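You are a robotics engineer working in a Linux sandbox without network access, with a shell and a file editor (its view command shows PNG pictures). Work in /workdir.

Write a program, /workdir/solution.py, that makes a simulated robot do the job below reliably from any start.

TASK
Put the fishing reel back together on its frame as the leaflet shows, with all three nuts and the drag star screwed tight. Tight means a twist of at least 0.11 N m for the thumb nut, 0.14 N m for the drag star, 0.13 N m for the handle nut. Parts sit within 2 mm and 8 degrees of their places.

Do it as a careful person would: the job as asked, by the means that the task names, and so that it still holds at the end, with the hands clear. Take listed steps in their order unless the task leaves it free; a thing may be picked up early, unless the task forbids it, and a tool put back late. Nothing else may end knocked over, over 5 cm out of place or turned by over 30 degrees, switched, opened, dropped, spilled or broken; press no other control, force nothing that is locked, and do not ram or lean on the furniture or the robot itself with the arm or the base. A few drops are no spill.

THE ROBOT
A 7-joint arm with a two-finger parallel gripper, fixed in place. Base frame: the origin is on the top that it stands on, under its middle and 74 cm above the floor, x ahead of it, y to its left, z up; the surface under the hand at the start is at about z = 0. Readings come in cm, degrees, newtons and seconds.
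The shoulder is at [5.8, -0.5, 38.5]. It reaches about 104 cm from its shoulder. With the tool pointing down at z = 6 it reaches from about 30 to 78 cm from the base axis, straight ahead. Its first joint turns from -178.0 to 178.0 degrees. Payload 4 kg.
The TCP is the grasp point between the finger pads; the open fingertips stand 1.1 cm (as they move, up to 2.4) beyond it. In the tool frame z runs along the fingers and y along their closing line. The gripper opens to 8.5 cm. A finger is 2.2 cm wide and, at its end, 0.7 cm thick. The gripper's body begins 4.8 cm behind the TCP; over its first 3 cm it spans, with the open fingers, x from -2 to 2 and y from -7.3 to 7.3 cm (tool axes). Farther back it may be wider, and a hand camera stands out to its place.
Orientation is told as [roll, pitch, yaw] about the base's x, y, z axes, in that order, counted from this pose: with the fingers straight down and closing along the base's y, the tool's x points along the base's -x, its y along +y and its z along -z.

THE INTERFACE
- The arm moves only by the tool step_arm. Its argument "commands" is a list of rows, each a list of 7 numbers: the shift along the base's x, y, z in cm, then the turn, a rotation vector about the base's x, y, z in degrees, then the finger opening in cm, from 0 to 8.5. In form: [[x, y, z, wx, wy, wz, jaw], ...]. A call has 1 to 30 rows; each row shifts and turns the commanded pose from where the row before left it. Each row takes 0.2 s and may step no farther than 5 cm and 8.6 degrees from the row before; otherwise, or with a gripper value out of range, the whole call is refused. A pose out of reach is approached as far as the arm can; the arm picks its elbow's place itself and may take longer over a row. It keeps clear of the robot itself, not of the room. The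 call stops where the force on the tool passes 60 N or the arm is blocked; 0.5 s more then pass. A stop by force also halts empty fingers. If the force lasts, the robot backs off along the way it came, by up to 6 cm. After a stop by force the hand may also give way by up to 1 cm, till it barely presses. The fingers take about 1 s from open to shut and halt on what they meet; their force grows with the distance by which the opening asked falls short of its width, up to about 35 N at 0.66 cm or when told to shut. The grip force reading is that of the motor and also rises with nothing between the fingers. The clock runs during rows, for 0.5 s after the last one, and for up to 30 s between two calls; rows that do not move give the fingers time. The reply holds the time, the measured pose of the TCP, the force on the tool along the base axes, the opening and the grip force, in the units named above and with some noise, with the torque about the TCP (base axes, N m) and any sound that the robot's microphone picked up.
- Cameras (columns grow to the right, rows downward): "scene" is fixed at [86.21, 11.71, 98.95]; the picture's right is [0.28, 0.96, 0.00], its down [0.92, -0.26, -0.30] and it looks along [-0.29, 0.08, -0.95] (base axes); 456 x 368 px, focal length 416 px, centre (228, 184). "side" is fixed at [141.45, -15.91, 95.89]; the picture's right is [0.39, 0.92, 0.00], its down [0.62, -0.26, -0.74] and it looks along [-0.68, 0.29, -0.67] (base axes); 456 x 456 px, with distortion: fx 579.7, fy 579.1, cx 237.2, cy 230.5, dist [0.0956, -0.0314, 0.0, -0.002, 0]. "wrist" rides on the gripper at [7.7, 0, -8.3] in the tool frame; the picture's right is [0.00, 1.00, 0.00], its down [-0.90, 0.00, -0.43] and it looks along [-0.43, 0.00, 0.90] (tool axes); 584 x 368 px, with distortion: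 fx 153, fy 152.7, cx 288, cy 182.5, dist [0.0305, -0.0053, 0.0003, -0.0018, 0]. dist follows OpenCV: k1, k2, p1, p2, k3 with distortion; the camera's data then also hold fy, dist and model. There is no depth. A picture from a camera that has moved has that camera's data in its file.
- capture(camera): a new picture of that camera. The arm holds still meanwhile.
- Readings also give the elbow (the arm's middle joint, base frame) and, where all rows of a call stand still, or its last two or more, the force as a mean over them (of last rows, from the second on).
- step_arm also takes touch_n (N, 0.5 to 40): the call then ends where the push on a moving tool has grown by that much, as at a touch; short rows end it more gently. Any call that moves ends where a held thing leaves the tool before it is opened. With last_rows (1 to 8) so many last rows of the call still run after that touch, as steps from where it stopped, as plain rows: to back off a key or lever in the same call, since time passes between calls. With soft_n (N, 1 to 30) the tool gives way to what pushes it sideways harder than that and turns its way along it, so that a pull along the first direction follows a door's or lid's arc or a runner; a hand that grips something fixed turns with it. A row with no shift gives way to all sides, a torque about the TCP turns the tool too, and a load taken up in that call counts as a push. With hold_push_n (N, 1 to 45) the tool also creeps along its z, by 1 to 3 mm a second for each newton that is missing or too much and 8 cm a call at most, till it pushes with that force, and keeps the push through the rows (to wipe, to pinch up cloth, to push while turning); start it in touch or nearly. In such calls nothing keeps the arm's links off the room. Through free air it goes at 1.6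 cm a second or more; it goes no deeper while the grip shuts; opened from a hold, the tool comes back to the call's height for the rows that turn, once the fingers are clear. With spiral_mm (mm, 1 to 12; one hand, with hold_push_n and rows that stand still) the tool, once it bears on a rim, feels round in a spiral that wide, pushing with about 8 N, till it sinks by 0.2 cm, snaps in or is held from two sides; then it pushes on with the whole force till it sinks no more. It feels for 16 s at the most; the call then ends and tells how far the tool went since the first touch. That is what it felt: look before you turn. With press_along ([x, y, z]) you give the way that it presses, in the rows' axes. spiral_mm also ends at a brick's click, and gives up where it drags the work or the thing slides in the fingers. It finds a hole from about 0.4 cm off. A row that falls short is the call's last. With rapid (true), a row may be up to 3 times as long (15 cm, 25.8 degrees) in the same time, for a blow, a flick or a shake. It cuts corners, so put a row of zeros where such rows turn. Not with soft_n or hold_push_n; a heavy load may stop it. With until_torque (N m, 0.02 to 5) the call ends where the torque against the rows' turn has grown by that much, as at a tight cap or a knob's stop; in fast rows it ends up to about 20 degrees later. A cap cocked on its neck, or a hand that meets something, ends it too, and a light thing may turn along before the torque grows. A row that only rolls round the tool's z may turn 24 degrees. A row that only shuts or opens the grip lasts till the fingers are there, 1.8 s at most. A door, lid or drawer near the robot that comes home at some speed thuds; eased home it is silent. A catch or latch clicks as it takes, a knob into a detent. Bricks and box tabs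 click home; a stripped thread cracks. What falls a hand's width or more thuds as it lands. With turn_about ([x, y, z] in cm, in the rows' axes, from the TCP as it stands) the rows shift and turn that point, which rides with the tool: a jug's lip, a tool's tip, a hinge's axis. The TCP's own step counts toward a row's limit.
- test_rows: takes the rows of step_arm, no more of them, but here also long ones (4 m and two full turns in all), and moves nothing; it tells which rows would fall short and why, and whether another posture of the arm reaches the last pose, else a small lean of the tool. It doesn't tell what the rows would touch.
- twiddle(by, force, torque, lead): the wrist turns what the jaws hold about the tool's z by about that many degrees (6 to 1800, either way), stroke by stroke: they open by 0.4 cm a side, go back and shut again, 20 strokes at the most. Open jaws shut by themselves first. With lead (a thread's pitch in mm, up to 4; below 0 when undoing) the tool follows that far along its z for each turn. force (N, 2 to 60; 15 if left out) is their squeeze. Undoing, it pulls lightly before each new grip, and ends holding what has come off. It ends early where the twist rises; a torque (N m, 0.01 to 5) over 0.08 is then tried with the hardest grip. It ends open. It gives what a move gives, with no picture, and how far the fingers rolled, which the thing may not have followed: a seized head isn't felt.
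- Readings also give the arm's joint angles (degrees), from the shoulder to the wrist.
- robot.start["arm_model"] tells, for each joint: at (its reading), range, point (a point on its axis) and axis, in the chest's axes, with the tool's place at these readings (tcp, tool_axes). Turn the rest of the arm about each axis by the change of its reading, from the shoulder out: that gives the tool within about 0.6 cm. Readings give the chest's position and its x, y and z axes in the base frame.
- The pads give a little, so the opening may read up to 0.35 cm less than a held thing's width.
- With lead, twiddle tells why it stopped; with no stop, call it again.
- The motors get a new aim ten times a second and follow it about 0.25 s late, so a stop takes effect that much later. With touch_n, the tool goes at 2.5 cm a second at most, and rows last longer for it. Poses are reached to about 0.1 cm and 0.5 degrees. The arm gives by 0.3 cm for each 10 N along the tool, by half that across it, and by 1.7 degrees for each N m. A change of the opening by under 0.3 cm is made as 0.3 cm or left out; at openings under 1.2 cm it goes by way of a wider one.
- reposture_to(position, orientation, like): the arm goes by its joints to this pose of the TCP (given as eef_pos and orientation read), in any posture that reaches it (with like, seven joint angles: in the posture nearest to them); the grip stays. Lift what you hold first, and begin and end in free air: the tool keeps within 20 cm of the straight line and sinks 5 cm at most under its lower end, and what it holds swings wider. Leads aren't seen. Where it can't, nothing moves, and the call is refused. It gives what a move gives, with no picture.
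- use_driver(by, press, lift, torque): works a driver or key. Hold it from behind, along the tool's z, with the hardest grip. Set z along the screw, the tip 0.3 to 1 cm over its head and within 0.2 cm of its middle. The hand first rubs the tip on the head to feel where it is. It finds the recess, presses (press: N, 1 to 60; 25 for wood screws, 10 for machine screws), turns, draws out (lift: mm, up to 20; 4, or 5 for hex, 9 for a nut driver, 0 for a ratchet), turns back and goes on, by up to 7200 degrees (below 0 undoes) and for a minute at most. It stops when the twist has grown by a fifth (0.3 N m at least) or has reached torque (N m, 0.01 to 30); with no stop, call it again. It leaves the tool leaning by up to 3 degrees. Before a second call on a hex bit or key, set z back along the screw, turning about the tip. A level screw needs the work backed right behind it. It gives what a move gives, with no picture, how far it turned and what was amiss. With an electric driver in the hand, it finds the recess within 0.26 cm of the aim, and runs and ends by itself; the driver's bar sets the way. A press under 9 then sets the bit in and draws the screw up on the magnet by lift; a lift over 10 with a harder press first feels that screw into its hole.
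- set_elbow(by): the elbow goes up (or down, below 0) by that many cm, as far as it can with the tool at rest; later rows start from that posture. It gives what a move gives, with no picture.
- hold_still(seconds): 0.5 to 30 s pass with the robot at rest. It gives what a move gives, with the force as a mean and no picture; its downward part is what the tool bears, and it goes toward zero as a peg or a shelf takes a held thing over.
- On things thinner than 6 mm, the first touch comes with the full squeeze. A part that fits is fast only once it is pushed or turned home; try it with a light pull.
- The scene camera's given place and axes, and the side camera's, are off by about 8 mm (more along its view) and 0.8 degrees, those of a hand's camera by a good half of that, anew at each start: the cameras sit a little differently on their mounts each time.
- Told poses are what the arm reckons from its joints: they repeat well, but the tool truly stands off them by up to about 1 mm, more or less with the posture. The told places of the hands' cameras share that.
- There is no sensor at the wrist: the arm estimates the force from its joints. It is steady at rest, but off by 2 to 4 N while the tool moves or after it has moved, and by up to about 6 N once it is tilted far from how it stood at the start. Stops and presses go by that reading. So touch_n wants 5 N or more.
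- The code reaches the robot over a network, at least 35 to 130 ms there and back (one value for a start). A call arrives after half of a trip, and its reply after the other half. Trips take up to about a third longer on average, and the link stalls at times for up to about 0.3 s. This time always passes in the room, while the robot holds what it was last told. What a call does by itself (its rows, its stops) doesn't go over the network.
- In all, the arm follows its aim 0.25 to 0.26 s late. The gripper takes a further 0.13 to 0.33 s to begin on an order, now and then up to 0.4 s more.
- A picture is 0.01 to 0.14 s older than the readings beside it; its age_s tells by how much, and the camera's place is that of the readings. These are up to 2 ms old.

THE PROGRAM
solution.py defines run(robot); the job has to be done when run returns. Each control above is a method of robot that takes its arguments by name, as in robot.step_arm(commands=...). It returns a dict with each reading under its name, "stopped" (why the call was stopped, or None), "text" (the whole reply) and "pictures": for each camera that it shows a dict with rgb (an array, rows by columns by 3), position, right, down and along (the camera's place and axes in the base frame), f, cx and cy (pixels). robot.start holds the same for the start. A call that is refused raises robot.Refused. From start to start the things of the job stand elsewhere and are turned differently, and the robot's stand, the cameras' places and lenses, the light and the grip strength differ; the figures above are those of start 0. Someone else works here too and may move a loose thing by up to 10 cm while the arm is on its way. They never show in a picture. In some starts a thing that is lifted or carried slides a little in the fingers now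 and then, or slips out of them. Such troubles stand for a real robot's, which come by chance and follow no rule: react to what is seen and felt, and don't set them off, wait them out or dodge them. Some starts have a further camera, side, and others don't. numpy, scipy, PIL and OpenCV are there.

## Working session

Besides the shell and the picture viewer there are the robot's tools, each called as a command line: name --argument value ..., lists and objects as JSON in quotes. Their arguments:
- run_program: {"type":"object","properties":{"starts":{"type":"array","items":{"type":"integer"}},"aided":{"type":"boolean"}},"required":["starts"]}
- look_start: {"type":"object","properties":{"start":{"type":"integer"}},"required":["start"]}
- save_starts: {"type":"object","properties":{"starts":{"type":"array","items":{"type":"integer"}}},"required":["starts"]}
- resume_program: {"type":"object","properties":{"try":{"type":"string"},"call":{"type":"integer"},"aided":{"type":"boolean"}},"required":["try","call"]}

Start 0 reads:
t: 0.0
eef_pos: [54.87, 3.15, 36.5]
orientation: [0.0, -0.1, 0.0]
force: [0.0, 0.0, 0.0]
wrist_torque: [0.0, 0.0, 0.0]
gripper_width: 8.52
grip_force: 0.1
joint angles: [-27.3, 37.2, -56.5, 78.3, 30.7, 80.4, 151.4]
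elbow: [27.8, -12.19, 72.29]
chest position: [-0.0, 0.01, 38.48]
chest axes: [[1.0, -0.0002, 0.0], [0.0002, 1.0, 0.0], [0.0, 0.0, 1.0]]
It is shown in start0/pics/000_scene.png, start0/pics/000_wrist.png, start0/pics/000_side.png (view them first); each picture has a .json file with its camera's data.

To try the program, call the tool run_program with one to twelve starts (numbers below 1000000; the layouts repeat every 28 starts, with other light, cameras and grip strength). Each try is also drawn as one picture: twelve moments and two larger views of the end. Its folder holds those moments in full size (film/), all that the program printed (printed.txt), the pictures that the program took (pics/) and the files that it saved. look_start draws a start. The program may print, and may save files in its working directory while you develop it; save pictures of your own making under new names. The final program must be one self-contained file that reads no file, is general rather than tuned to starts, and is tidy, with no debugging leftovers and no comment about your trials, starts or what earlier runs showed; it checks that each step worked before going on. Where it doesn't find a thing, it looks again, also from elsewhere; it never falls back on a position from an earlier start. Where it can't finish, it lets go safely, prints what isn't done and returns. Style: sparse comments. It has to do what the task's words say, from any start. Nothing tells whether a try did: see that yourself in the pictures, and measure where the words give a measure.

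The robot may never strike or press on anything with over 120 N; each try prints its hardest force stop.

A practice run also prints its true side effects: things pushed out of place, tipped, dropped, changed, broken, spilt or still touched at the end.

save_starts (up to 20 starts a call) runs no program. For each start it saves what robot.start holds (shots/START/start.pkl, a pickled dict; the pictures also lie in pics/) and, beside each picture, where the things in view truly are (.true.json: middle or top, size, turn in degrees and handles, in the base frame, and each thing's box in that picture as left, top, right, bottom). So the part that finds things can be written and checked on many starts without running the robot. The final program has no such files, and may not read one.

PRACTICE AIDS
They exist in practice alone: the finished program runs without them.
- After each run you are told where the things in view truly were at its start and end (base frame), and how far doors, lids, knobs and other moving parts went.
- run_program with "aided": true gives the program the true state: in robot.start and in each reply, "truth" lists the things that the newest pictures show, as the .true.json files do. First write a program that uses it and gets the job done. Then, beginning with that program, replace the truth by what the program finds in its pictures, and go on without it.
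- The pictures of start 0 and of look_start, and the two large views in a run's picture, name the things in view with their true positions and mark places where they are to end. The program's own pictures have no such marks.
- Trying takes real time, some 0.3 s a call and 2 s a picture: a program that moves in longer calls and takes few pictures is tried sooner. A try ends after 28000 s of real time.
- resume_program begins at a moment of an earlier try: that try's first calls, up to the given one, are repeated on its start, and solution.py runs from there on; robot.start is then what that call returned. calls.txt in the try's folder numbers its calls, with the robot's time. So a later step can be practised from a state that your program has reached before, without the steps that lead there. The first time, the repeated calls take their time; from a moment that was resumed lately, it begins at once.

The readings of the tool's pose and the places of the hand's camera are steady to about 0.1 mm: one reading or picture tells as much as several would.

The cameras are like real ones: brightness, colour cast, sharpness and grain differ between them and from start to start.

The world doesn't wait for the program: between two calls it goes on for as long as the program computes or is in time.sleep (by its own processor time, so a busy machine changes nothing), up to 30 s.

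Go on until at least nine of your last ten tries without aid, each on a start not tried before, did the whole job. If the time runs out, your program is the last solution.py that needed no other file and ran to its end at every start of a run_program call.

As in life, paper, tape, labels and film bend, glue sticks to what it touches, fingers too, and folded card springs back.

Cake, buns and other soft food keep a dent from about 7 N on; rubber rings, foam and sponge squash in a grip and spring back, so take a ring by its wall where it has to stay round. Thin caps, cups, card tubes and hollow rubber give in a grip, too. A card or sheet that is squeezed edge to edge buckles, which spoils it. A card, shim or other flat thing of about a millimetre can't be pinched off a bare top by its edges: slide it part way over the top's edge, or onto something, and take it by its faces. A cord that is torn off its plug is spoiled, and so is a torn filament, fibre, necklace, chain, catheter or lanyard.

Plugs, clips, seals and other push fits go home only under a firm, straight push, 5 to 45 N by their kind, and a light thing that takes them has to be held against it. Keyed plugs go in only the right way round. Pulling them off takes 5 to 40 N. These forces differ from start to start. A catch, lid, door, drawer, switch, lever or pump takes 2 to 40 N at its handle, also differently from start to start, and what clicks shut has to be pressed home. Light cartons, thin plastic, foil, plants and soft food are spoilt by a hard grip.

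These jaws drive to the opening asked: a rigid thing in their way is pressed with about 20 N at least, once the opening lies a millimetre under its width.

```bash
cd /workdir; ls -laR . | head -50; cat start0/pics/*.json; nproc; free -g; python3 -V; pip list 2>/dev/null
```

```text
.:
total 16
drwxr-xr-x  4 agent agent 4096 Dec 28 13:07 .
drwxr-xr-x 22 root  root  4096 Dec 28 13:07 ..
drwxr-xr-x  2 agent agent 4096 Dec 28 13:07 pics
drwxr-xr-x  3 agent agent 4096 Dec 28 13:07 start0

./pics:
total 8
drwxr-xr-x 2 agent agent 4096 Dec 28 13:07 .
drwxr-xr-x 4 agent agent 4096 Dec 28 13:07 ..

./start0:
total 12
drwxr-xr-x 3 agent agent 4096 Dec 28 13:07 .
drwxr-xr-x 4 agent agent 4096 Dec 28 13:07 ..
drwxr-xr-x 2 agent agent 4096 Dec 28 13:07 pics

./start0/pics:
total 856
drwxr-xr-x 2 agent agent   4096 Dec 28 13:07 .
drwxr-xr-x 3 agent agent   4096 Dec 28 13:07 ..
-rw-r--r-- 1 agent agent    193 Jan  1  1970 000_scene.json
-rw-r--r-- 1 agent agent 232499 Jan  1  1970 000_scene.png
-rw-r--r-- 1 agent agent    270 Jan  1  1970 000_side.json
-rw-r--r-- 1 agent agent 291233 Jan  1  1970 000_side.png
-rw-r--r-- 1 agent agent    270 Jan  1  1970 000_wrist.json
-rw-r--r-- 1 agent agent 326232 Jan  1  1970 000_wrist.png
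{"position": [86.21, 11.71, 98.95], "right": [0.2765, 0.961, 0.0], "down": [0.9169, -0.2638, -0.2994], "along": [-0.2877, 0.0828, -0.9541], "f": 416.0, "cx": 228.0, "cy": 184.0, "age_s": 0.096}{"position": [141.45, -15.91, 95.89], "right": [0.3905, 0.9206, 0.0], "down": [0.6152, -0.2609, -0.744], "along": [-0.6849, 0.2905, -0.6682], "f": 579.7, "cx": 237.2, "cy": 230.5, "fy": 579.1, "dist": [0.0956, -0.0314, 0.0, -0.002, 0], "model": "radial", "age_s": 0.059}{"position": [47.09, 3.21, 44.81], "right": [0.0013, 1.0, 0.0016], "down": [0.9017, -0.0018, 0.4324], "along": [0.4324, 0.0009, -0.9017], "f": 153.0, "cx": 288.0, "cy": 182.5, "fy": 152.7, "dist": [0.0305, -0.0053, 0.0003, -0.0018, 0], "model": "radial", "age_s": 0.041}2
               total        used        free      shared  buff/cache   available
Mem:               3           0           3           0           0           3
Swap:              0           0           0
Python 3.13.15
```

View /workdir/start0/pics/000_scene.png

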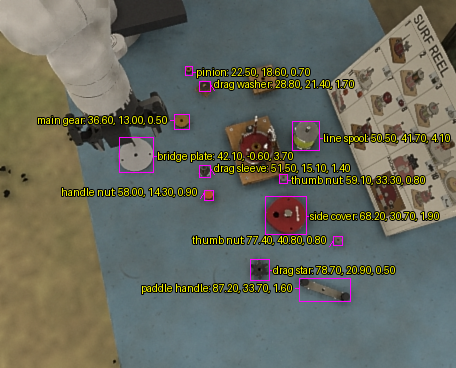

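View /workdir/start0/pics/000_wrist.png

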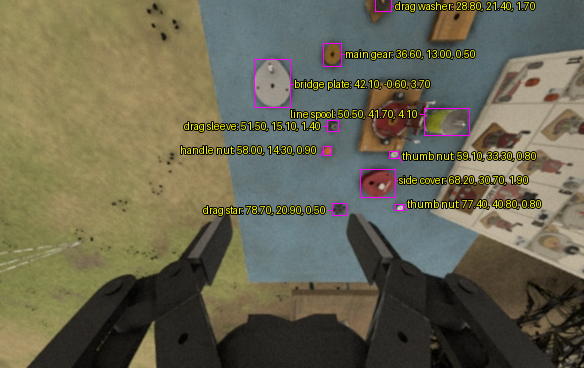

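View /workdir/start0/pics/000_side.png

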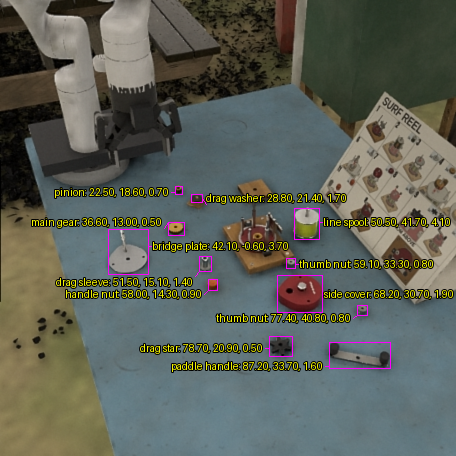

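save_starts --starts '[0,1,2,3,4,5,6,7,8,9,10,11,12,13]'

```text
shots/0: start.pkl, pics/000_scene.true.json, pics/000_wrist.true.json, pics/000_side.true.json
shots/1: start.pkl, pics/000_scene.true.json, pics/000_wrist.true.json, pics/000_side.true.json
shots/2: start.pkl, pics/000_scene.true.json, pics/000_wrist.true.json, pics/000_side.true.json
shots/3: start.pkl, pics/000_scene.true.json, pics/000_wrist.true.json, pics/000_side.true.json
shots/4: start.pkl, pics/000_scene.true.json, pics/000_wrist.true.json, pics/000_side.true.json
shots/5: start.pkl, pics/000_scene.true.json, pics/000_wrist.true.json, pics/000_side.true.json
shots/6: start.pkl, pics/000_scene.true.json, pics/000_wrist.true.json, pics/000_side.true.json
shots/7: start.pkl, pics/000_scene.true.json, pics/000_wrist.true.json, pics/000_side.true.json
shots/8: start.pkl, pics/000_scene.true.json, pics/000_wrist.true.json, pics/000_side.true.json
shots/9: start.pkl, pics/000_scene.true.json, pics/000_wrist.true.json, pics/000_side.true.json
shots/10: start.pkl, pics/000_scene.true.json, pics/000_wrist.true.json, pics/000_side.true.json
shots/11: start.pkl, pics/000_scene.true.json, pics/000_wrist.true.json, pics/000_side.true.json
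shots/12: start.pkl, pics/000_scene.true.json, pics/000_wrist.true.json, pics/000_side.true.json
shots/13: start.pkl, pics/000_scene.true.json, pics/000_wrist.true.json, pics/000_side.true.json
```

```bash
cd /workdir; ls -la . shots shots/0 shots/0/pics; python3 -c "import numpy,scipy,cv2,PIL;print(numpy.__version__,scipy.__version__,cv2.__version__,PIL.__version__)"; python3 -c "import torch" ; python3 -c "import sklearn"; which gcc g++ cc; python3 -c "import matplotlib"; python3 -c "import mujoco"
```

```text
.:
total 20
drwxr-xr-x  5 agent agent 4096 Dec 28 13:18 .
drwxr-xr-x 22 root  root  4096 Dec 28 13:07 ..
drwxr-xr-x  2 agent agent 4096 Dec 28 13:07 pics
drwxr-xr-x 16 agent agent 4096 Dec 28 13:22 shots
drwxr-xr-x  3 agent agent 4096 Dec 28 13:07 start0

shots:
total 64
drwxr-xr-x 16 agent agent 4096 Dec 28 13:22 .
drwxr-xr-x  5 agent agent 4096 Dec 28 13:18 ..
drwxr-xr-x  3 agent agent 4096 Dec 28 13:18 0
drwxr-xr-x  3 agent agent 4096 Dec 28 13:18 1
drwxr-xr-x  3 agent agent 4096 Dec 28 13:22 10
drwxr-xr-x  3 agent agent 4096 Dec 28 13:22 11
drwxr-xr-x  3 agent agent 4096 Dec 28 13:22 12
drwxr-xr-x  3 agent agent 4096 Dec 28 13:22 13
drwxr-xr-x  3 agent agent 4096 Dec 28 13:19 2
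drwxr-xr-x  3 agent agent 4096 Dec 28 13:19 3
drwxr-xr-x  3 agent agent 4096 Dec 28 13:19 4
drwxr-xr-x  3 agent agent 4096 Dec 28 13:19 5
drwxr-xr-x  3 agent agent 4096 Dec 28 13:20 6
drwxr-xr-x  3 agent agent 4096 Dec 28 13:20 7
drwxr-xr-x  3 agent agent 4096 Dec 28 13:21 8
drwxr-xr-x  3 agent agent 4096 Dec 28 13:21 9

shots/0:
total 1748
drwxr-xr-x  3 agent agent    4096 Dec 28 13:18 .
drwxr-xr-x 16 agent agent    4096 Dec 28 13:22 ..
drwxr-xr-x  2 agent agent    4096 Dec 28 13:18 pics
-rw-r--r--  1 agent agent 1775227 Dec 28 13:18 start.pkl

shots/0/pics:
total 852
drwxr-xr-x 2 agent agent   4096 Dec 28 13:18 .
drwxr-xr-x 3 agent agent   4096 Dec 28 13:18 ..
-rw-r--r-- 1 agent agent    193 Jan  1  1970 000_scene.json
-rw-r--r-- 1 agent agent 224829 Jan  1  1970 000_scene.png
-rw-r--r-- 1 agent agent   1920 Jan  1  1970 000_scene.true.json
-rw-r--r-- 1 agent agent    270 Jan  1  1970 000_side.json
-rw-r--r-- 1 agent agent 283428 Jan  1  1970 000_side.png
-rw-r--r-- 1 agent agent   1924 Jan  1  1970 000_side.true.json
-rw-r--r-- 1 agent agent    270 Jan  1  1970 000_wrist.json
-rw-r--r-- 1 agent agent 325543 Jan  1  1970 000_wrist.png
-rw-r--r-- 1 agent agent   1862 Jan  1  1970 000_wrist.true.json
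2.3.5 1.16.1 4.12.0 12.3.0Traceback (most recent call last):
  File "<string>", line 1, in <module>
    import torch
ModuleNotFoundError: No module named 'torch'
Traceback (most recent call last):
  File "<string>", line 1, in <module>
    import sklearn
ModuleNotFoundError: No module named 'sklearn'
which: no gcc in (/usr/local/sbin:/usr/local/bin:/usr/sbin:/usr/bin:/sbin:/bin)
which: no g++ in (/usr/local/sbin:/usr/local/bin:/usr/sbin:/usr/bin:/sbin:/bin)
which: no cc in (/usr/local/sbin:/usr/local/bin:/usr/sbin:/usr/bin:/sbin:/bin)
Traceback (most recent call last):
  File "<string>", line 1, in <module>
    import matplotlib
ModuleNotFoundError: No module named 'matplotlib'
```

```bash
cd /workdir; cat shots/0/pics/000_scene.true.json; echo; python3 -c "
import pickle
s=pickle.load(open('shots/0/start.pkl','rb'))
for k,v in s.items():
    if k=='pictures':
        for c,p in v.items(): print(c,{a:(b if a!='rgb' else b.shape) for a,b in p.items()})
    else: print(k,v)
"
python3 -c "
import cv2,numpy as np
ims=[cv2.imread(f'shots/{i}/pics/000_scene.png') for i in range(12)]
print([i.shape for i in ims])
ims=[cv2.resize(i,(456,368)) for i in ims]
cv2.imwrite('pics/m.png',np.vstack([np.hstack(ims[r*4:r*4+4]) for r in range(3)]))
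"
```

```text
{"time_s": 0.0, "things": [{"name": "line spool", "centre": [50.5, 41.7, 4.1], "size": [5.8, 5.8, 8.1], "yaw": 149.0, "tilt": 0, "foot_top_z": [0.0, 8.1], "box": [292, 121, 319, 150]}, {"name": "bridge plate", "centre": [42.1, -0.6, 3.7], "size": [8.8, 9.6, 7.3], "yaw": -93.0, "tilt": 0, "foot_top_z": [0.0, 7.3], "box": [119, 137, 153, 172]}, {"name": "pinion", "centre": [22.5, 18.6, 0.7], "size": [1.6, 1.5, 1.4], "yaw": 43.0, "tilt": 0, "foot_top_z": [0.0, 1.4], "box": [185, 66, 192, 75]}, {"name": "main gear", "centre": [36.6, 13.0, 0.5], "size": [3.6, 3.4, 1.0], "yaw": -36.0, "tilt": 0, "foot_top_z": [0.0, 1.0], "box": [174, 114, 189, 129]}, {"name": "drag washer", "centre": [28.8, 21.4, 1.7], "size": [2.8, 2.7, 0.3], "yaw": 37.0, "tilt": 0, "foot_top_z": [1.5, 1.8], "box": [199, 81, 210, 91]}, {"name": "drag sleeve", "centre": [51.5, 15.1, 1.4], "size": [2.8, 2.7, 2.8], "yaw": -96.0, "tilt": 0, "foot_top_z": [0.0, 2.8], "box": [199, 165, 210, 177]}, {"name": "side cover", "centre": [68.2, 30.7, 1.9], "size": [8.8, 9.6, 3.7], "yaw": -14.0, "tilt": 0, "foot_top_z": [0.0, 3.7], "box": [265, 196, 306, 234]}, {"name": "paddle handle", "centre": [87.2, 33.7, 1.6], "size": [11.5, 1.9, 3.1], "yaw": -126.0, "tilt": 0, "foot_top_z": [0.0, 3.1], "box": [299, 278, 350, 301]}, {"name": "thumb nut", "centre": [77.4, 40.8, 0.8], "size": [1.8, 1.7, 1.5], "yaw": 115.0, "tilt": 0, "foot_top_z": [0.0, 1.5], "box": [333, 236, 342, 245]}, {"name": "thumb nut", "centre": [59.1, 33.3, 0.8], "size": [1.8, 1.7, 1.5], "yaw": -134.0, "tilt": 0, "foot_top_z": [0.0, 1.5], "box": [279, 174, 287, 183]}, {"name": "drag star", "centre": [78.7, 20.9, 0.5], "size": [4.6, 4.2, 0.9], "yaw": -134.0, "tilt": 0, "foot_top_z": [0.0, 0.9], "box": [250, 259, 269, 280]}, {"name": "handle nut", "centre":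 [58.0, 14.3, 0.9], "size": [2.1, 2.0, 1.8], "yaw": -89.0, "tilt": 0, "foot_top_z": [0.0, 1.8], "box": [204, 190, 213, 200]}]}
stopped None
text t: 0.0
eef_pos: [54.87, 3.15, 36.5]
orientation: [0.0, -0.1, 0.0]
force: [0.0, 0.0, 0.0]
wrist_torque: [0.0, 0.0, 0.0]
gripper_width: 8.52
grip_force: 0.1
joint angles: [-27.3, 37.2, -56.5, 78.3, 30.7, 80.4, 151.4]
elbow: [27.8, -12.19, 72.29]
chest position: [-0.0, 0.01, 38.48]
chest axes: [[1.0, -0.0002, 0.0], [0.0002, 1.0, 0.0], [0.0, 0.0, 1.0]]
t 0.0
eef_pos [54.87, 3.15, 36.5]
orientation [0.0, -0.1, 0.0]
force [0.0, 0.0, 0.0]
wrist_torque [0.0, 0.0, 0.0]
gripper_width 8.52
grip_force 0.1
joint angles [-27.3, 37.2, -56.5, 78.3, 30.7, 80.4, 151.4]
elbow [27.8, -12.19, 72.29]
chest position [-0.0, 0.01, 38.48]
chest axes [[1.0, -0.0002, 0.0], [0.0002, 1.0, 0.0], [0.0, 0.0, 1.0]]
scene {'position': array([86.21, 11.71, 98.95]), 'right': array([0.2765, 0.961 , 0.    ]), 'down': array([ 0.9169, -0.2638, -0.2994]), 'along': array([-0.2877,  0.0828, -0.9541]), 'f': 416.0, 'cx': 228.0, 'cy': 184.0, 'age_s': 0.096, 'rgb': (368, 456, 3)}
wrist {'position': array([47.09,  3.21, 44.81]), 'right': array([0.0013, 1.    , 0.0016]), 'down': array([ 0.9017, -0.0018,  0.4324]), 'along': array([ 4.324e-01,  9.000e-04, -9.017e-01]), 'f': 153.0, 'cx': 288.0, 'cy': 182.5, 'fy': 152.7, 'dist': array([ 0.0305, -0.0053,  0.0003, -0.0018,  0.    ]), 'model': 'radial', 'age_s': 0.041, 'rgb': (368, 584, 3)}
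side {'position': array([141.45, -15.91,  95.89]), 'right': array([0.3905, 0.9206, 0.    ]), 'down': array([ 0.6152, -0.2609, -0.744 ]), 'along': array([-0.6849,  0.2905, -0.6682]), 'f': 579.7, 'cx': 237.2, 'cy': 230.5, 'fy': 579.1, 'dist': array([ 0.0956, -0.0314,  0.    , -0.002 ,  0.    ]), 'model': 'radial', 'age_s': 0.059, 'rgb': (456, 456, 3)}
arm_model {'at': [-27.32, 37.17, -56.51, 78.29, 30.72, 80.44, 151.39], 'range': [[-175.0, 175.0], [-126.0, 126.0], [-175.0, 175.0], [2.0, 145.0], [-175.0, 175.0], [-117.0, 117.0], [-175.0, 175.0]], 'point': [[6.0, 0.0, -12.83], [5.75, -0.48, 0.0], [16.75, -6.88, 16.77], [27.83, -12.2, 33.85], [45.67, -1.86, 30.74], [54.84, 3.15, 29.0], [54.85, 3.18, 12.25]], 'axis': [[0.0, 0.0, 1.0], [0.4589, 0.8885, 0.0], [-0.5368, 0.2772, -0.7969], [-0.3373, 0.7952, 0.5038], [-0.8662, -0.4718, 0.1647], [-0.4783, 0.8782, -0.0001], [-0.0013, -0.0006, 1.0]], 'slides': [False, False, False, False, False, False, False], 'tcp': [54.87, 3.18, -1.95], 'tool_axes': [[-1.0, 0.0006, -0.0013], [0.0006, 1.0, 0.0006], [0.0013, 0.0006, -1.0]]}
[(368, 456, 3), (368, 456, 3), (368, 456, 3), (368, 456, 3), (368, 456, 3), (368, 456, 3), (368, 456, 3), (368, 456, 3), (368, 456, 3), (368, 456, 3), (368, 456, 3), (368, 456, 3)]
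```

View /workdir/pics/m.png

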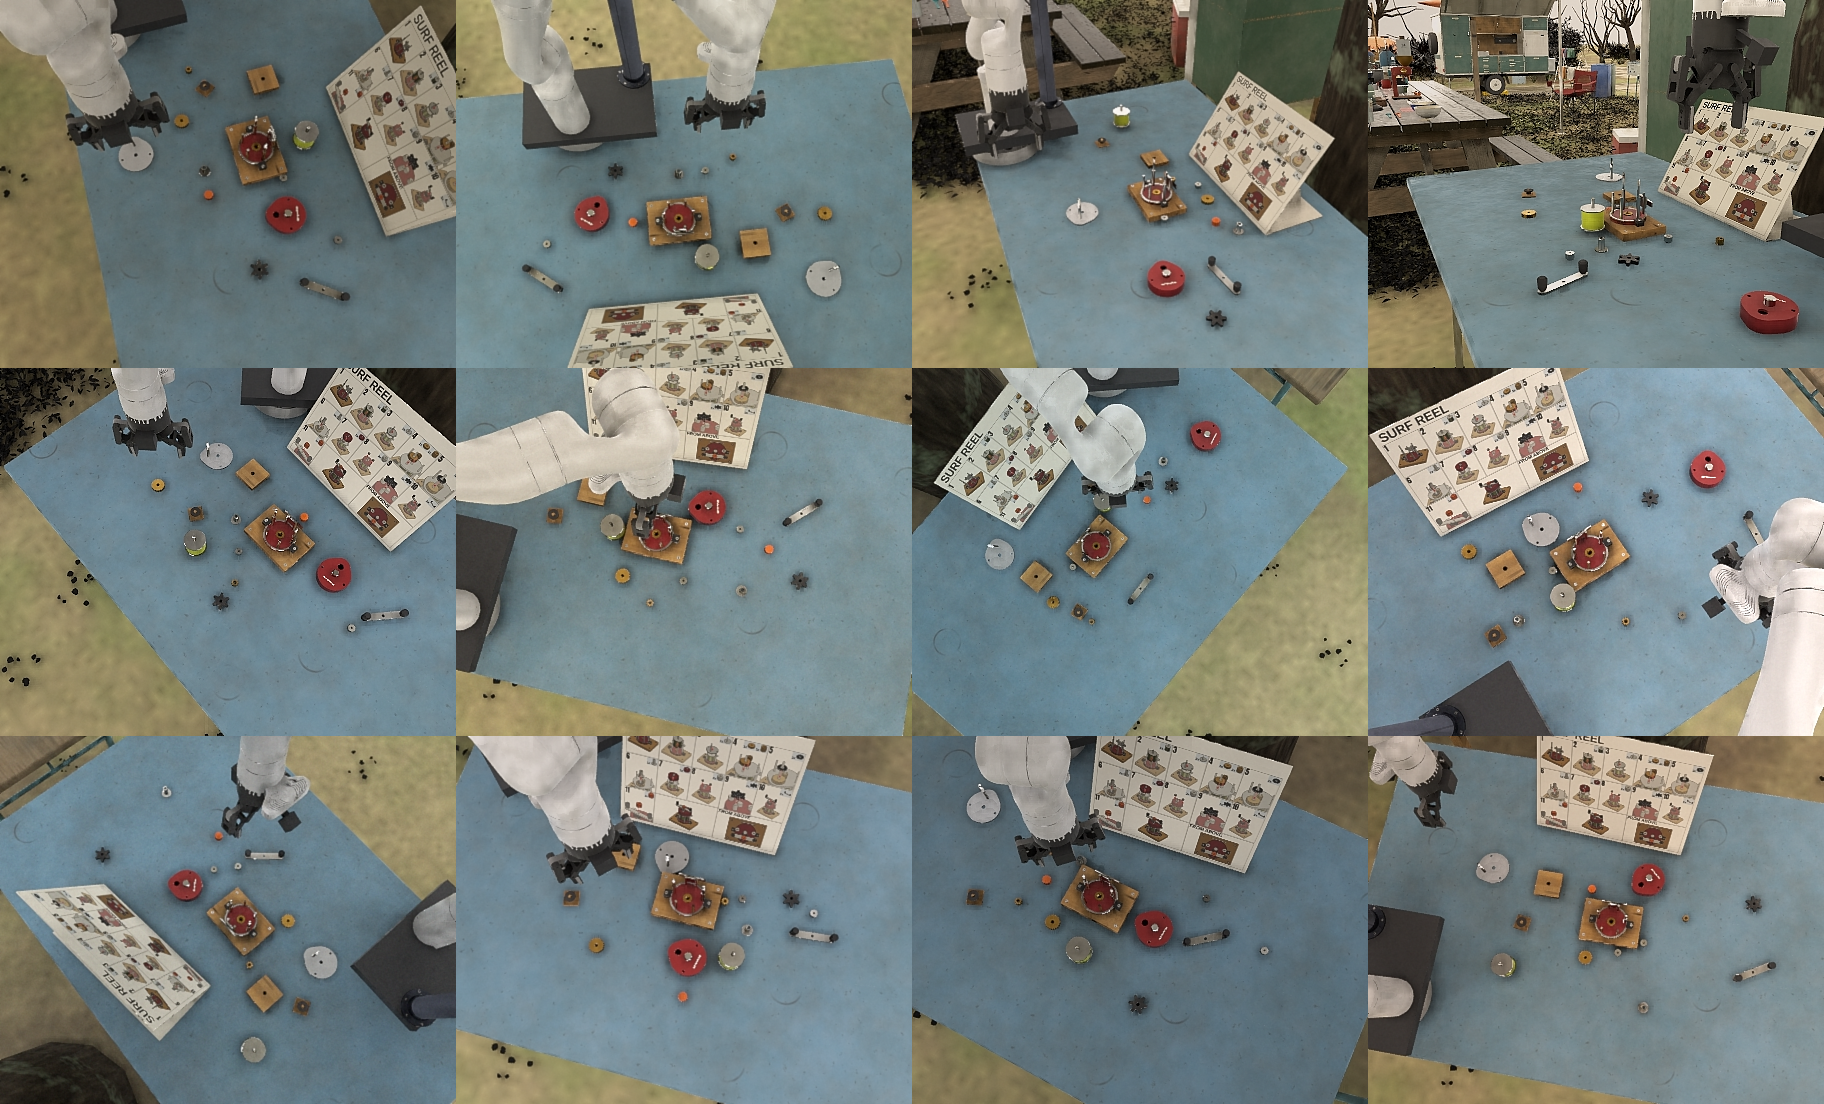

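```bash
cd /workdir; python3 -c "
import json,glob,pickle,math
for i in range(14):
    s=pickle.load(open(f'shots/{i}/start.pkl','rb'))
    print(i,s['eef_pos'],s['orientation'],s['joint angles'],list(s['pictures']), s['pictures']['scene']['position'], s['pictures']['wrist']['f'], s['pictures']['wrist']['rgb'].shape, s['chest position'])
    T={}
    for f in glob.glob(f'shots/{i}/pics/*.true.json'):
        for t in json.load(open(f))['things']:
            T[(t['name'],tuple(t['centre']))]=t
    print('   ',' | '.join(f\"{k[0].split()[-1]} {k[1][0]:.0f},{k[1][1]:.0f},{t['foot_top_z'][0]} r{math.hypot(*k[1][:2]):.0f}\" for k,t in sorted(T.items())))
    print('   ',set((t['name'].split()[-1],tuple(t['size'])) for t in T.values()) if i in (1,2,7) else '')
"
```

```text
0 [54.87, 3.15, 36.5] [0.0, -0.1, 0.0] [-27.3, 37.2, -56.5, 78.3, 30.7, 80.4, 151.4] ['scene', 'wrist', 'side'] [86.21 11.71 98.95] 153.0 (368, 584, 3) [-0.0, 0.01, 38.48]
    plate 42,-1,0.0 r42 | sleeve 52,15,0.0 r54 | star 79,21,0.0 r81 | washer 29,21,1.5 r36 | nut 58,14,0.0 r60 | spool 50,42,0.0 r65 | gear 37,13,0.0 r39 | handle 87,34,0.0 r93 | pinion 22,19,0.0 r29 | cover 68,31,0.0 r75 | nut 59,33,0.0 r68 | nut 77,41,0.0 r87
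    
1 [24.66, 34.91, 36.02] [0.1, 0.1, -0.2] [58.2, 14.7, -4.4, 98.2, 1.1, 67.1, 117.0] ['scene', 'wrist', 'side'] [ 61.69  23.33 111.01] 153.0 (368, 584, 3) [-0.0, 0.01, 38.49]
    plate 52,60,0.0 r80 | sleeve 21,26,0.0 r34 | star 18,9,0.0 r20 | washer 35,53,1.5 r64 | nut 33,13,0.0 r36 | spool 45,31,0.0 r54 | gear 36,64,0.0 r73 | handle 45,-10,0.0 r47 | pinion 18,42,0.0 r45 | cover 30,3,0.0 r30 | block 42,44,0.0 r61 | nut 21,34,0.0 r40 | nut 37,-9,0.0 r38 | peg 35,53,0.0 r64
    {('handle', (11.5, 1.9, 3.1)), ('nut', (1.8, 1.7, 1.5)), ('cover', (8.8, 9.6, 3.7)), ('pinion', (1.6, 1.5, 1.4)), ('sleeve', (2.8, 2.7, 2.8)), ('star', (4.6, 4.2, 0.9)), ('gear', (3.6, 3.4, 1.0)), ('washer', (2.8, 2.7, 0.3)), ('nut', (2.1, 2.0, 1.8)), ('block', (7.0, 7.0, 1.4)), ('plate', (8.8, 9.6, 7.3)), ('peg', (4.0, 4.0, 2.1)), ('spool', (5.8, 5.8, 8.1))}
2 [54.25, -3.5, 32.39] [0.0, -0.1, 0.0] [24.0, 32.2, 45.9, 86.9, -23.9, 70.9, -154.7] ['scene', 'wrist', 'side'] [147.32 -16.26  90.32] 153.0 (368, 584, 3) [-0.01, -0.01, 38.47]
    plate 43,13,0.0 r44 | sleeve 65,49,0.0 r81 | star 88,29,0.0 r93 | washer 10,30,1.5 r32 | nut 60,45,0.0 r75 | spool 1,41,0.0 r41 | gear 50,48,0.0 r69 | handle 78,36,0.0 r86 | pinion 38,42,0.0 r57 | cover 74,23,0.0 r77 | nut 44,48,0.0 r65 | nut 54,32,0.0 r63
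    {('handle', (11.5, 1.9, 3.1)), ('nut', (1.8, 1.7, 1.5)), ('cover', (8.8, 9.6, 3.7)), ('pinion', (1.6, 1.5, 1.4)), ('sleeve', (2.8, 2.7, 2.8)), ('star', (4.6, 4.2, 0.9)), ('gear', (3.6, 3.4, 1.0)), ('washer', (2.8, 2.7, 0.3)), ('nut', (2.1, 2.0, 1.8)), ('plate', (8.8, 9.6, 7.3)), ('spool', (5.8, 5.8, 8.1))}
3 [5.7, 45.09, 31.51] [0.0, 0.0, 0.0] [86.2, 24.3, -5.8, 93.1, 2.7, 62.7, 87.3] ['scene', 'wrist', 'side'] [-48.75  90.5   42.89] 153.0 (368, 584, 3) [-0.0, 0.0, 38.47]
    plate 84,20,0.0 r87 | sleeve 36,48,0.0 r60 | star 28,45,0.0 r53 | washer 78,50,1.5 r93 | nut 54,36,0.0 r65 | spool 46,45,0.0 r64 | gear 62,55,0.0 r83 | handle 25,61,0.0 r66 | pinion 27,23,0.0 r36 | cover 0,36,0.0 r36 | nut 33,33,0.0 r46 | nut 34,56,0.0 r65
    
4 [45.13, -29.2, 32.97] [0.0, -0.1, 0.1] [-26.9, 28.0, 15.7, 84.6, -7.9, 68.4, -136.2] ['scene', 'wrist', 'side'] [ 90.66 -13.73 104.35] 153.0 (368, 584, 3) [0.01, 0.01, 38.49]
    plate 25,-19,0.0 r32 | sleeve 45,-13,0.0 r47 | star 68,-15,0.0 r70 | washer 44,-24,1.5 r50 | nut 44,6,0.0 r44 | spool 54,-23,0.0 r59 | gear 36,-35,0.0 r50 | handle 70,26,0.0 r75 | pinion 64,-12,0.0 r65 | cover 60,14,0.0 r61 | block 31,-8,0.0 r32 | nut 55,-11,0.0 r56 | nut 74,18,0.0 r76 | peg 44,-24,0.0 r50
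    
5 [46.86, 27.55, 39.97] [0.0, 0.0, 0.0] [23.6, 27.0, -17.1, 73.7, 7.8, 80.5, 139.8] ['scene', 'wrist', 'side'] [ 55.54   7.43 115.52] 153.0 (368, 584, 3) [-0.0, -0.01, 38.47]
    plate 12,47,0.0 r49 | sleeve 69,20,0.0 r72 | star 83,26,0.0 r87 | washer 18,28,1.5 r33 | nut 74,32,0.0 r81 | leaflet 42,60,0.0 r73 | spool 34,28,0.0 r44 | gear 39,17,0.0 r43 | handle 80,43,0.0 r91 | pinion 47,12,0.0 r49 | cover 56,39,0.0 r68 | nut 54,19,0.0 r58 | nut 66,36,0.0 r75
    
6 [47.15, 2.55, 33.88] [0.1, 0.0, -0.1] [-42.5, 39.8, -78.1, 96.3, 39.8, 77.5, 137.6] ['scene', 'wrist', 'side'] [ 62.72   5.41 114.5 ] 153.0 (368, 584, 3) [0.01, 0.0, 38.47]
    plate 57,-36,0.0 r68 | sleeve 32,16,0.0 r36 | star 40,18,0.0 r44 | washer 77,-13,1.5 r78 | nut 44,10,0.0 r45 | leaflet 28,-24,0.0 r37 | spool 44,-3,0.0 r44 | gear 73,-21,0.0 r76 | handle 71,6,0.0 r72 | pinion 80,-10,0.0 r81 | cover 26,29,0.0 r39 | nut 20,5,0.0 r20 | nut 63,-14,0.0 r65
    
7 [53.75, 7.5, 31.55] [-0.1, 0.1, 0.0] [-22.7, 39.3, -55.5, 85.2, 33.1, 73.0, 143.5] ['scene', 'wrist', 'side'] [ 24.73   7.67 111.44] 153.0 (368, 584, 3) [-0.01, 0.01, 38.49]
    plate 33,46,0.0 r57 | sleeve 17,30,0.0 r34 | star 61,39,0.0 r72 | washer 11,29,1.5 r31 | nut 47,51,0.0 r69 | spool 29,28,0.0 r40 | gear 16,51,0.0 r53 | handle 78,17,0.0 r80 | pinion 38,16,0.0 r42 | cover 78,37,0.0 r86 | nut 30,35,0.0 r47 | nut 50,10,0.0 r51
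    {('handle', (11.5, 1.9, 3.1)), ('nut', (1.8, 1.7, 1.5)), ('cover', (8.8, 9.6, 3.7)), ('pinion', (1.6, 1.5, 1.4)), ('sleeve', (2.8, 2.7, 2.8)), ('star', (4.6, 4.2, 0.9)), ('gear', (3.6, 3.4, 1.0)), ('washer', (2.8, 2.7, 0.3)), ('nut', (2.1, 2.0, 1.8)), ('plate', (8.8, 9.6, 7.3)), ('spool', (5.8, 5.8, 8.1))}
8 [48.03, 25.38, 37.21] [0.0, 0.0, 0.0] [15.4, 28.8, -25.8, 77.6, 12.5, 76.3, 138.7] ['scene', 'wrist', 'side'] [ 22.15  54.46 107.5 ] 153.0 (368, 584, 3) [0.0, 0.0, 38.47]
    plate 18,25,0.0 r30 | sleeve 85,25,0.0 r89 | star 81,52,0.0 r96 | washer 12,37,1.5 r39 | nut 64,22,0.0 r67 | spool 12,54,0.0 r55 | gear 32,24,0.0 r40 | handle 51,16,0.0 r53 | pinion 29,40,0.0 r50 | cover 58,39,0.0 r70 | nut 53,24,0.0 r58 | nut 56,30,0.0 r64
    
9 [54.04, -1.56, 36.52] [0.2, -0.2, -0.3] [-35.5, 37.5, -60.5, 80.3, 32.4, 80.5, 154.8] ['scene', 'wrist', 'side'] [ 84.33  -3.9  102.34] 153.0 (368, 584, 3) [0.01, -0.0, 38.49]
    plate 45,16,0.0 r48 | sleeve 71,22,0.0 r75 | star 70,36,0.0 r79 | washer 42,-11,1.5 r43 | nut 77,0,0.0 r77 | spool 75,15,0.0 r77 | gear 56,-12,0.0 r57 | handle 81,36,0.0 r88 | pinion 62,22,0.0 r66 | cover 70,6,0.0 r70 | block 38,6,0.0 r39 | nut 64,26,0.0 r69 | nut 76,39,0.0 r85 | peg 42,-11,0.0 r43
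    
10 [49.61, -4.08, 34.04] [0.1, -0.1, 0.3] [25.4, 24.7, 45.0, 94.2, -18.6, 68.8, -155.9] ['scene', 'wrist', 'side'] [ 82.52  -1.   112.67] 153.0 (368, 584, 3) [0.0, 0.01, 38.48]
    plate 17,-22,0.0 r28 | sleeve 39,-2,0.0 r39 | star 78,0,0.0 r78 | washer 40,-30,1.5 r50 | nut 42,-12,0.0 r43 | leaflet 35,25,0.0 r43 | spool 62,-9,0.0 r62 | gear 52,-14,0.0 r54 | handle 68,21,0.0 r71 | pinion 45,-20,0.0 r49 | cover 61,9,0.0 r62 | block 31,-8,0.0 r32 | nut 58,24,0.0 r63 | nut 75,33,0.0 r82 | peg 40,-30,0.0 r50
    
11 [15.64, 43.25, 30.82] [0.0, 0.0, -0.1] [71.6, 24.0, -8.0, 95.2, 3.7, 61.1, 99.2] ['scene', 'wrist', 'side'] [ 56.68   6.96 115.74] 153.0 (368, 584, 3) [0.0, -0.0, 38.48]
    plate 19,39,0.0 r43 | sleeve 67,8,0.0 r68 | star 93,41,0.0 r102 | washer 31,25,1.5 r40 | nut 48,38,0.0 r61 | spool 29,13,0.0 r32 | gear 50,19,0.0 r53 | handle 95,22,0.0 r97 | pinion 75,34,0.0 r82 | cover 63,42,0.0 r76 | block 36,37,0.0 r52 | nut 58,21,0.0 r62 | nut 65,25,0.0 r69 | peg 31,25,0.0 r40
    
12 [33.41, 40.93, 33.49] [0.0, 0.0, 0.0] [52.4, 28.5, -5.9, 82.3, 3.0, 69.4, 121.4] ['scene', 'wrist', 'side'] [ 51.22   7.24 117.38] 153.0 (368, 584, 3) [-0.0, 0.0, 38.49]
    plate 20,53,0.0 r56 | sleeve 73,12,0.0 r74 | star 60,31,0.0 r68 | washer 16,35,1.5 r38 | nut 32,24,0.0 r40 | leaflet 49,62,0.0 r79 | spool 50,38,0.0 r63 | gear 49,18,0.0 r52 | handle 78,38,0.0 r87 | pinion 34,37,0.0 r51 | cover 47,8,0.0 r48 | block 26,37,0.0 r45 | nut 63,24,0.0 r67 | nut 87,16,0.0 r88 | peg 16,35,0.0 r38
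    
13 [19.91, 41.42, 31.65] [0.0, 0.0, 0.0] [66.5, 22.6, -6.7, 95.6, 2.9, 62.0, 105.9] ['scene', 'wrist', 'side'] [ 32.46   7.42 107.49] 153.0 (368, 584, 3) [0.0, 0.01, 38.49]
    plate -1,37,0.0 r37 | sleeve 73,39,0.0 r83 | star 67,19,0.0 r70 | washer 17,35,1.5 r39 | nut 33,26,0.0 r42 | leaflet 50,65,0.0 r81 | spool 37,43,0.0 r57 | gear 29,42,0.0 r51 | handle 61,9,0.0 r62 | pinion 30,19,0.0 r35 | cover 60,40,0.0 r72 | block 21,42,0.0 r47 | nut 44,23,0.0 r50 | nut 53,26,0.0 r59 | peg 17,35,0.0 r39
    
```

look_start --start 3

```text
t: 0.0
eef_pos: [5.7, 45.09, 31.51]
orientation: [0.0, 0.0, 0.0]
force: [0.0, 0.0, 0.0]
wrist_torque: [0.0, 0.0, 0.0]
gripper_width: 8.52
grip_force: 0.0
joint angles: [86.2, 24.3, -5.8, 93.1, 2.7, 62.7, 87.3]
elbow: [7.68, 17.19, 76.8]
chest position: [-0.0, 0.0, 38.47]
chest axes: [[1.0, 0.0004, 0.0], [-0.0004, 1.0, 0.0], [0.0, 0.0, 1.0]]
pictures: runs/002_start3/pics/000_scene.png, runs/002_start3/pics/000_wrist.png, runs/002_start3/pics/000_side.png
```

```bash
cd /workdir; python3 -c "
import cv2,numpy as np
ims=[cv2.imread(f'runs/002_start3/pics/000_{c}.png') for c in ['scene','wrist','side']]
H=max(i.shape[0] for i in ims)
ims=[np.pad(i,((0,H-i.shape[0]),(0,0),(0,0))) for i in ims]
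cv2.imwrite('pics/m.png',np.hstack(ims))
"; grep -h -o '{"name": "[a-z ]*leaflet[^}]*}' shots/*/pics/*.true.json | sort -u; grep -h -o '{"name": "[a-z ]*\(block\|peg\)[^}]*}' shots/1/pics/*.true.json | sort -u; grep -h -o '"name": "[a-z ]*"' shots/*/pics/*.true.json | sort | uniq -c
```

```text
{"name": "leaflet", "centre": [28.2, -23.5, 13.3], "size": [42.0, 19.3, 26.5], "yaw": 140.0, "tilt": 0, "foot_top_z": [0.0, 26.5], "box": [-22, -12, 259, 156]}
{"name": "leaflet", "centre": [28.2, -23.5, 13.3], "size": [42.0, 19.3, 26.5], "yaw": 140.0, "tilt": 0, "foot_top_z": [0.0, 26.5], "box": [22, 14, 184, 162]}
{"name": "leaflet", "centre": [28.2, -23.5, 13.3], "size": [42.0, 19.3, 26.5], "yaw": 140.0, "tilt": 0, "foot_top_z": [0.0, 26.5], "box": [287, 24, 477, 240]}
{"name": "leaflet", "centre": [34.6, 24.8, 13.3], "size": [42.0, 19.3, 26.5], "yaw": 53.0, "tilt": 0, "foot_top_z": [0.0, 26.5], "box": [177, 0, 381, 137]}
{"name": "leaflet", "centre": [34.6, 24.8, 13.3], "size": [42.0, 19.3, 26.5], "yaw": 53.0, "tilt": 0, "foot_top_z": [0.0, 26.5], "box": [267, 55, 470, 264]}
{"name": "leaflet", "centre": [34.6, 24.8, 13.3], "size": [42.0, 19.3, 26.5], "yaw": 53.0, "tilt": 0, "foot_top_z": [0.0, 26.5], "box": [322, -12, 592, 161]}
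{"name": "leaflet", "centre": [42.2, 59.7, 13.3], "size": [42.0, 19.3, 26.5], "yaw": 5.0, "tilt": 0, "foot_top_z": [0.0, 26.5], "box": [126, 0, 314, 101]}
{"name": "leaflet", "centre": [42.2, 59.7, 13.3], "size": [42.0, 19.3, 26.5], "yaw": 5.0, "tilt": 0, "foot_top_z": [0.0, 26.5], "box": [269, 58, 471, 257]}
{"name": "leaflet", "centre": [42.2, 59.7, 13.3], "size": [42.0, 19.3, 26.5], "yaw": 5.0, "tilt": 0, "foot_top_z": [0.0, 26.5], "box": [359, -12, 592, 251]}
{"name": "leaflet", "centre": [49.3, 61.5, 13.3], "size": [42.0, 19.3, 26.5], "yaw": -6.0, "tilt": 0, "foot_top_z": [0.0, 26.5], "box": [132, 0, 299, 69]}
{"name": "leaflet", "centre": [49.3, 61.5, 13.3], "size": [42.0, 19.3, 26.5], "yaw": -6.0, "tilt": 0, "foot_top_z": [0.0, 26.5], "box": [269, 83, 463, 257]}
{"name": "leaflet", "centre": [49.3, 61.5, 13.3], "size": [42.0, 19.3, 26.5], "yaw": -6.0, "tilt": 0, "foot_top_z": [0.0, 26.5], "box": [314, 113, 581, 326]}
{"name": "leaflet", "centre": [49.5, 64.6, 13.3], "size": [42.0, 19.3, 26.5], "yaw": 3.0, "tilt": 0, "foot_top_z": [0.0, 26.5], "box": [196, 0, 399, 102]}
{"name": "leaflet", "centre": [49.5, 64.6, 13.3], "size": [42.0, 19.3, 26.5], "yaw": 3.0, "tilt": 0, "foot_top_z": [0.0, 26.5], "box": [234, 32, 468, 248]}
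{"name": "leaflet", "centre": [49.5, 64.6, 13.3], "size": [42.0, 19.3, 26.5], "yaw": 3.0, "tilt": 0, "foot_top_z": [0.0, 26.5], "box": [325, 171, 525, 366]}
{"name": "spool block", "centre": [42.0, 44.0, 0.7], "size": [7.0, 7.0, 1.4], "yaw": -90.0, "tilt": 0, "foot_top_z": [0.0, 1.4], "box": [224, 198, 265, 225]}
{"name": "spool block", "centre": [42.0, 44.0, 0.7], "size": [7.0, 7.0, 1.4], "yaw": -90.0, "tilt": 0, "foot_top_z": [0.0, 1.4], "box": [283, 228, 315, 258]}
{"name": "spool block", "centre": [42.0, 44.0, 0.7], "size": [7.0, 7.0, 1.4], "yaw": -90.0, "tilt": 0, "foot_top_z": [0.0, 1.4], "box": [303, 184, 327, 205]}
{"name": "washer peg", "centre": [34.6, 53.3, 1.1], "size": [4.0, 4.0, 2.1], "yaw": -68.0, "tilt": 0, "foot_top_z": [0.0, 2.1], "box": [188, 190, 211, 204]}
{"name": "washer peg", "centre": [34.6, 53.3, 1.1], "size": [4.0, 4.0, 2.1], "yaw": -68.0, "tilt": 0, "foot_top_z": [0.0, 2.1], "box": [319, 203, 339, 222]}
{"name": "washer peg", "centre": [34.6, 53.3, 1.1], "size": [4.0, 4.0, 2.1], "yaw": -68.0, "tilt": 0, "foot_top_z": [0.0, 2.1], "box": [339, 166, 354, 181]}
     42 "name": "bridge plate"
     42 "name": "drag sleeve"
     42 "name": "drag star"
     42 "name": "drag washer"
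     42 "name": "handle nut"
     15 "name": "leaflet"
     42 "name": "line spool"
     42 "name": "main gear"
     42 "name": "paddle handle"
     42 "name": "pinion"
     42 "name": "side cover"
     21 "name": "spool block"
     84 "name": "thumb nut"
     21 "name": "washer peg"
```

View /workdir/pics/m.png

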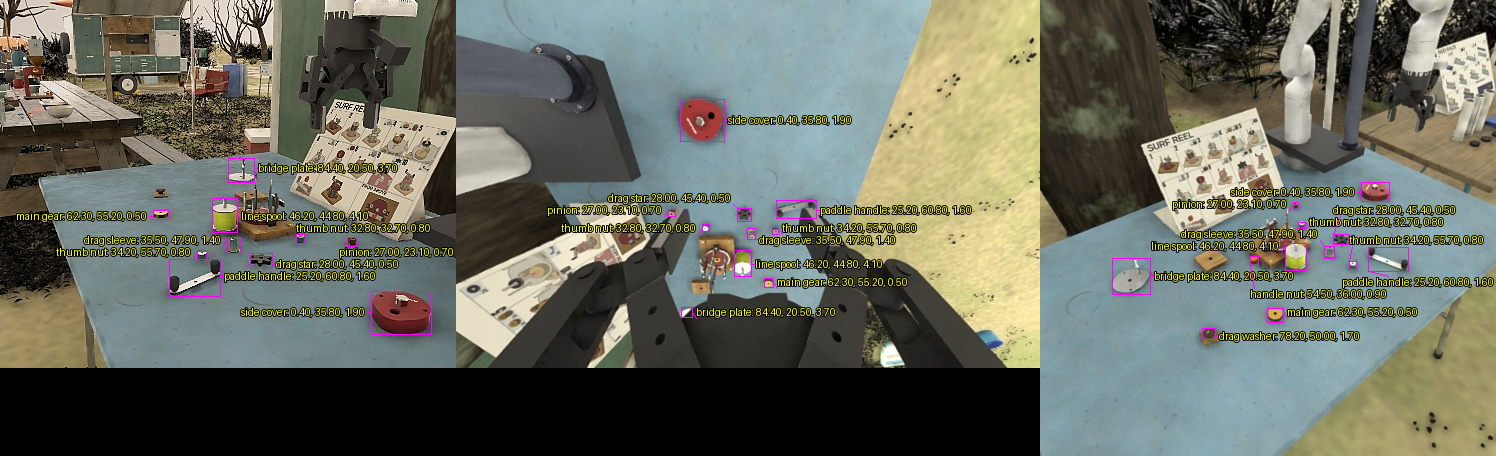

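save_starts --starts '[14,15,16,17,18,19,20,21,22,23,24,25,26,27]'

```text
shots/14: start.pkl, pics/000_scene.true.json, pics/000_wrist.true.json, pics/000_side.true.json
shots/15: start.pkl, pics/000_scene.true.json, pics/000_wrist.true.json, pics/000_side.true.json
shots/16: start.pkl, pics/000_scene.true.json, pics/000_wrist.true.json, pics/000_side.true.json
shots/17: start.pkl, pics/000_scene.true.json, pics/000_wrist.true.json, pics/000_side.true.json
shots/18: start.pkl, pics/000_scene.true.json, pics/000_wrist.true.json, pics/000_side.true.json
shots/19: start.pkl, pics/000_scene.true.json, pics/000_wrist.true.json, pics/000_side.true.json
shots/20: start.pkl, pics/000_scene.true.json, pics/000_wrist.true.json, pics/000_side.true.json
shots/21: start.pkl, pics/000_scene.true.json, pics/000_wrist.true.json, pics/000_side.true.json
shots/22: start.pkl, pics/000_scene.true.json, pics/000_wrist.true.json, pics/000_side.true.json
shots/23: start.pkl, pics/000_scene.true.json, pics/000_wrist.true.json, pics/000_side.true.json
shots/24: start.pkl, pics/000_scene.true.json, pics/000_wrist.true.json, pics/000_side.true.json
shots/25: start.pkl, pics/000_scene.true.json, pics/000_wrist.true.json, pics/000_side.true.json
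shots/26: start.pkl, pics/000_scene.true.json, pics/000_wrist.true.json, pics/000_side.true.json
shots/27: start.pkl, pics/000_scene.true.json, pics/000_wrist.true.json, pics/000_side.true.json
```

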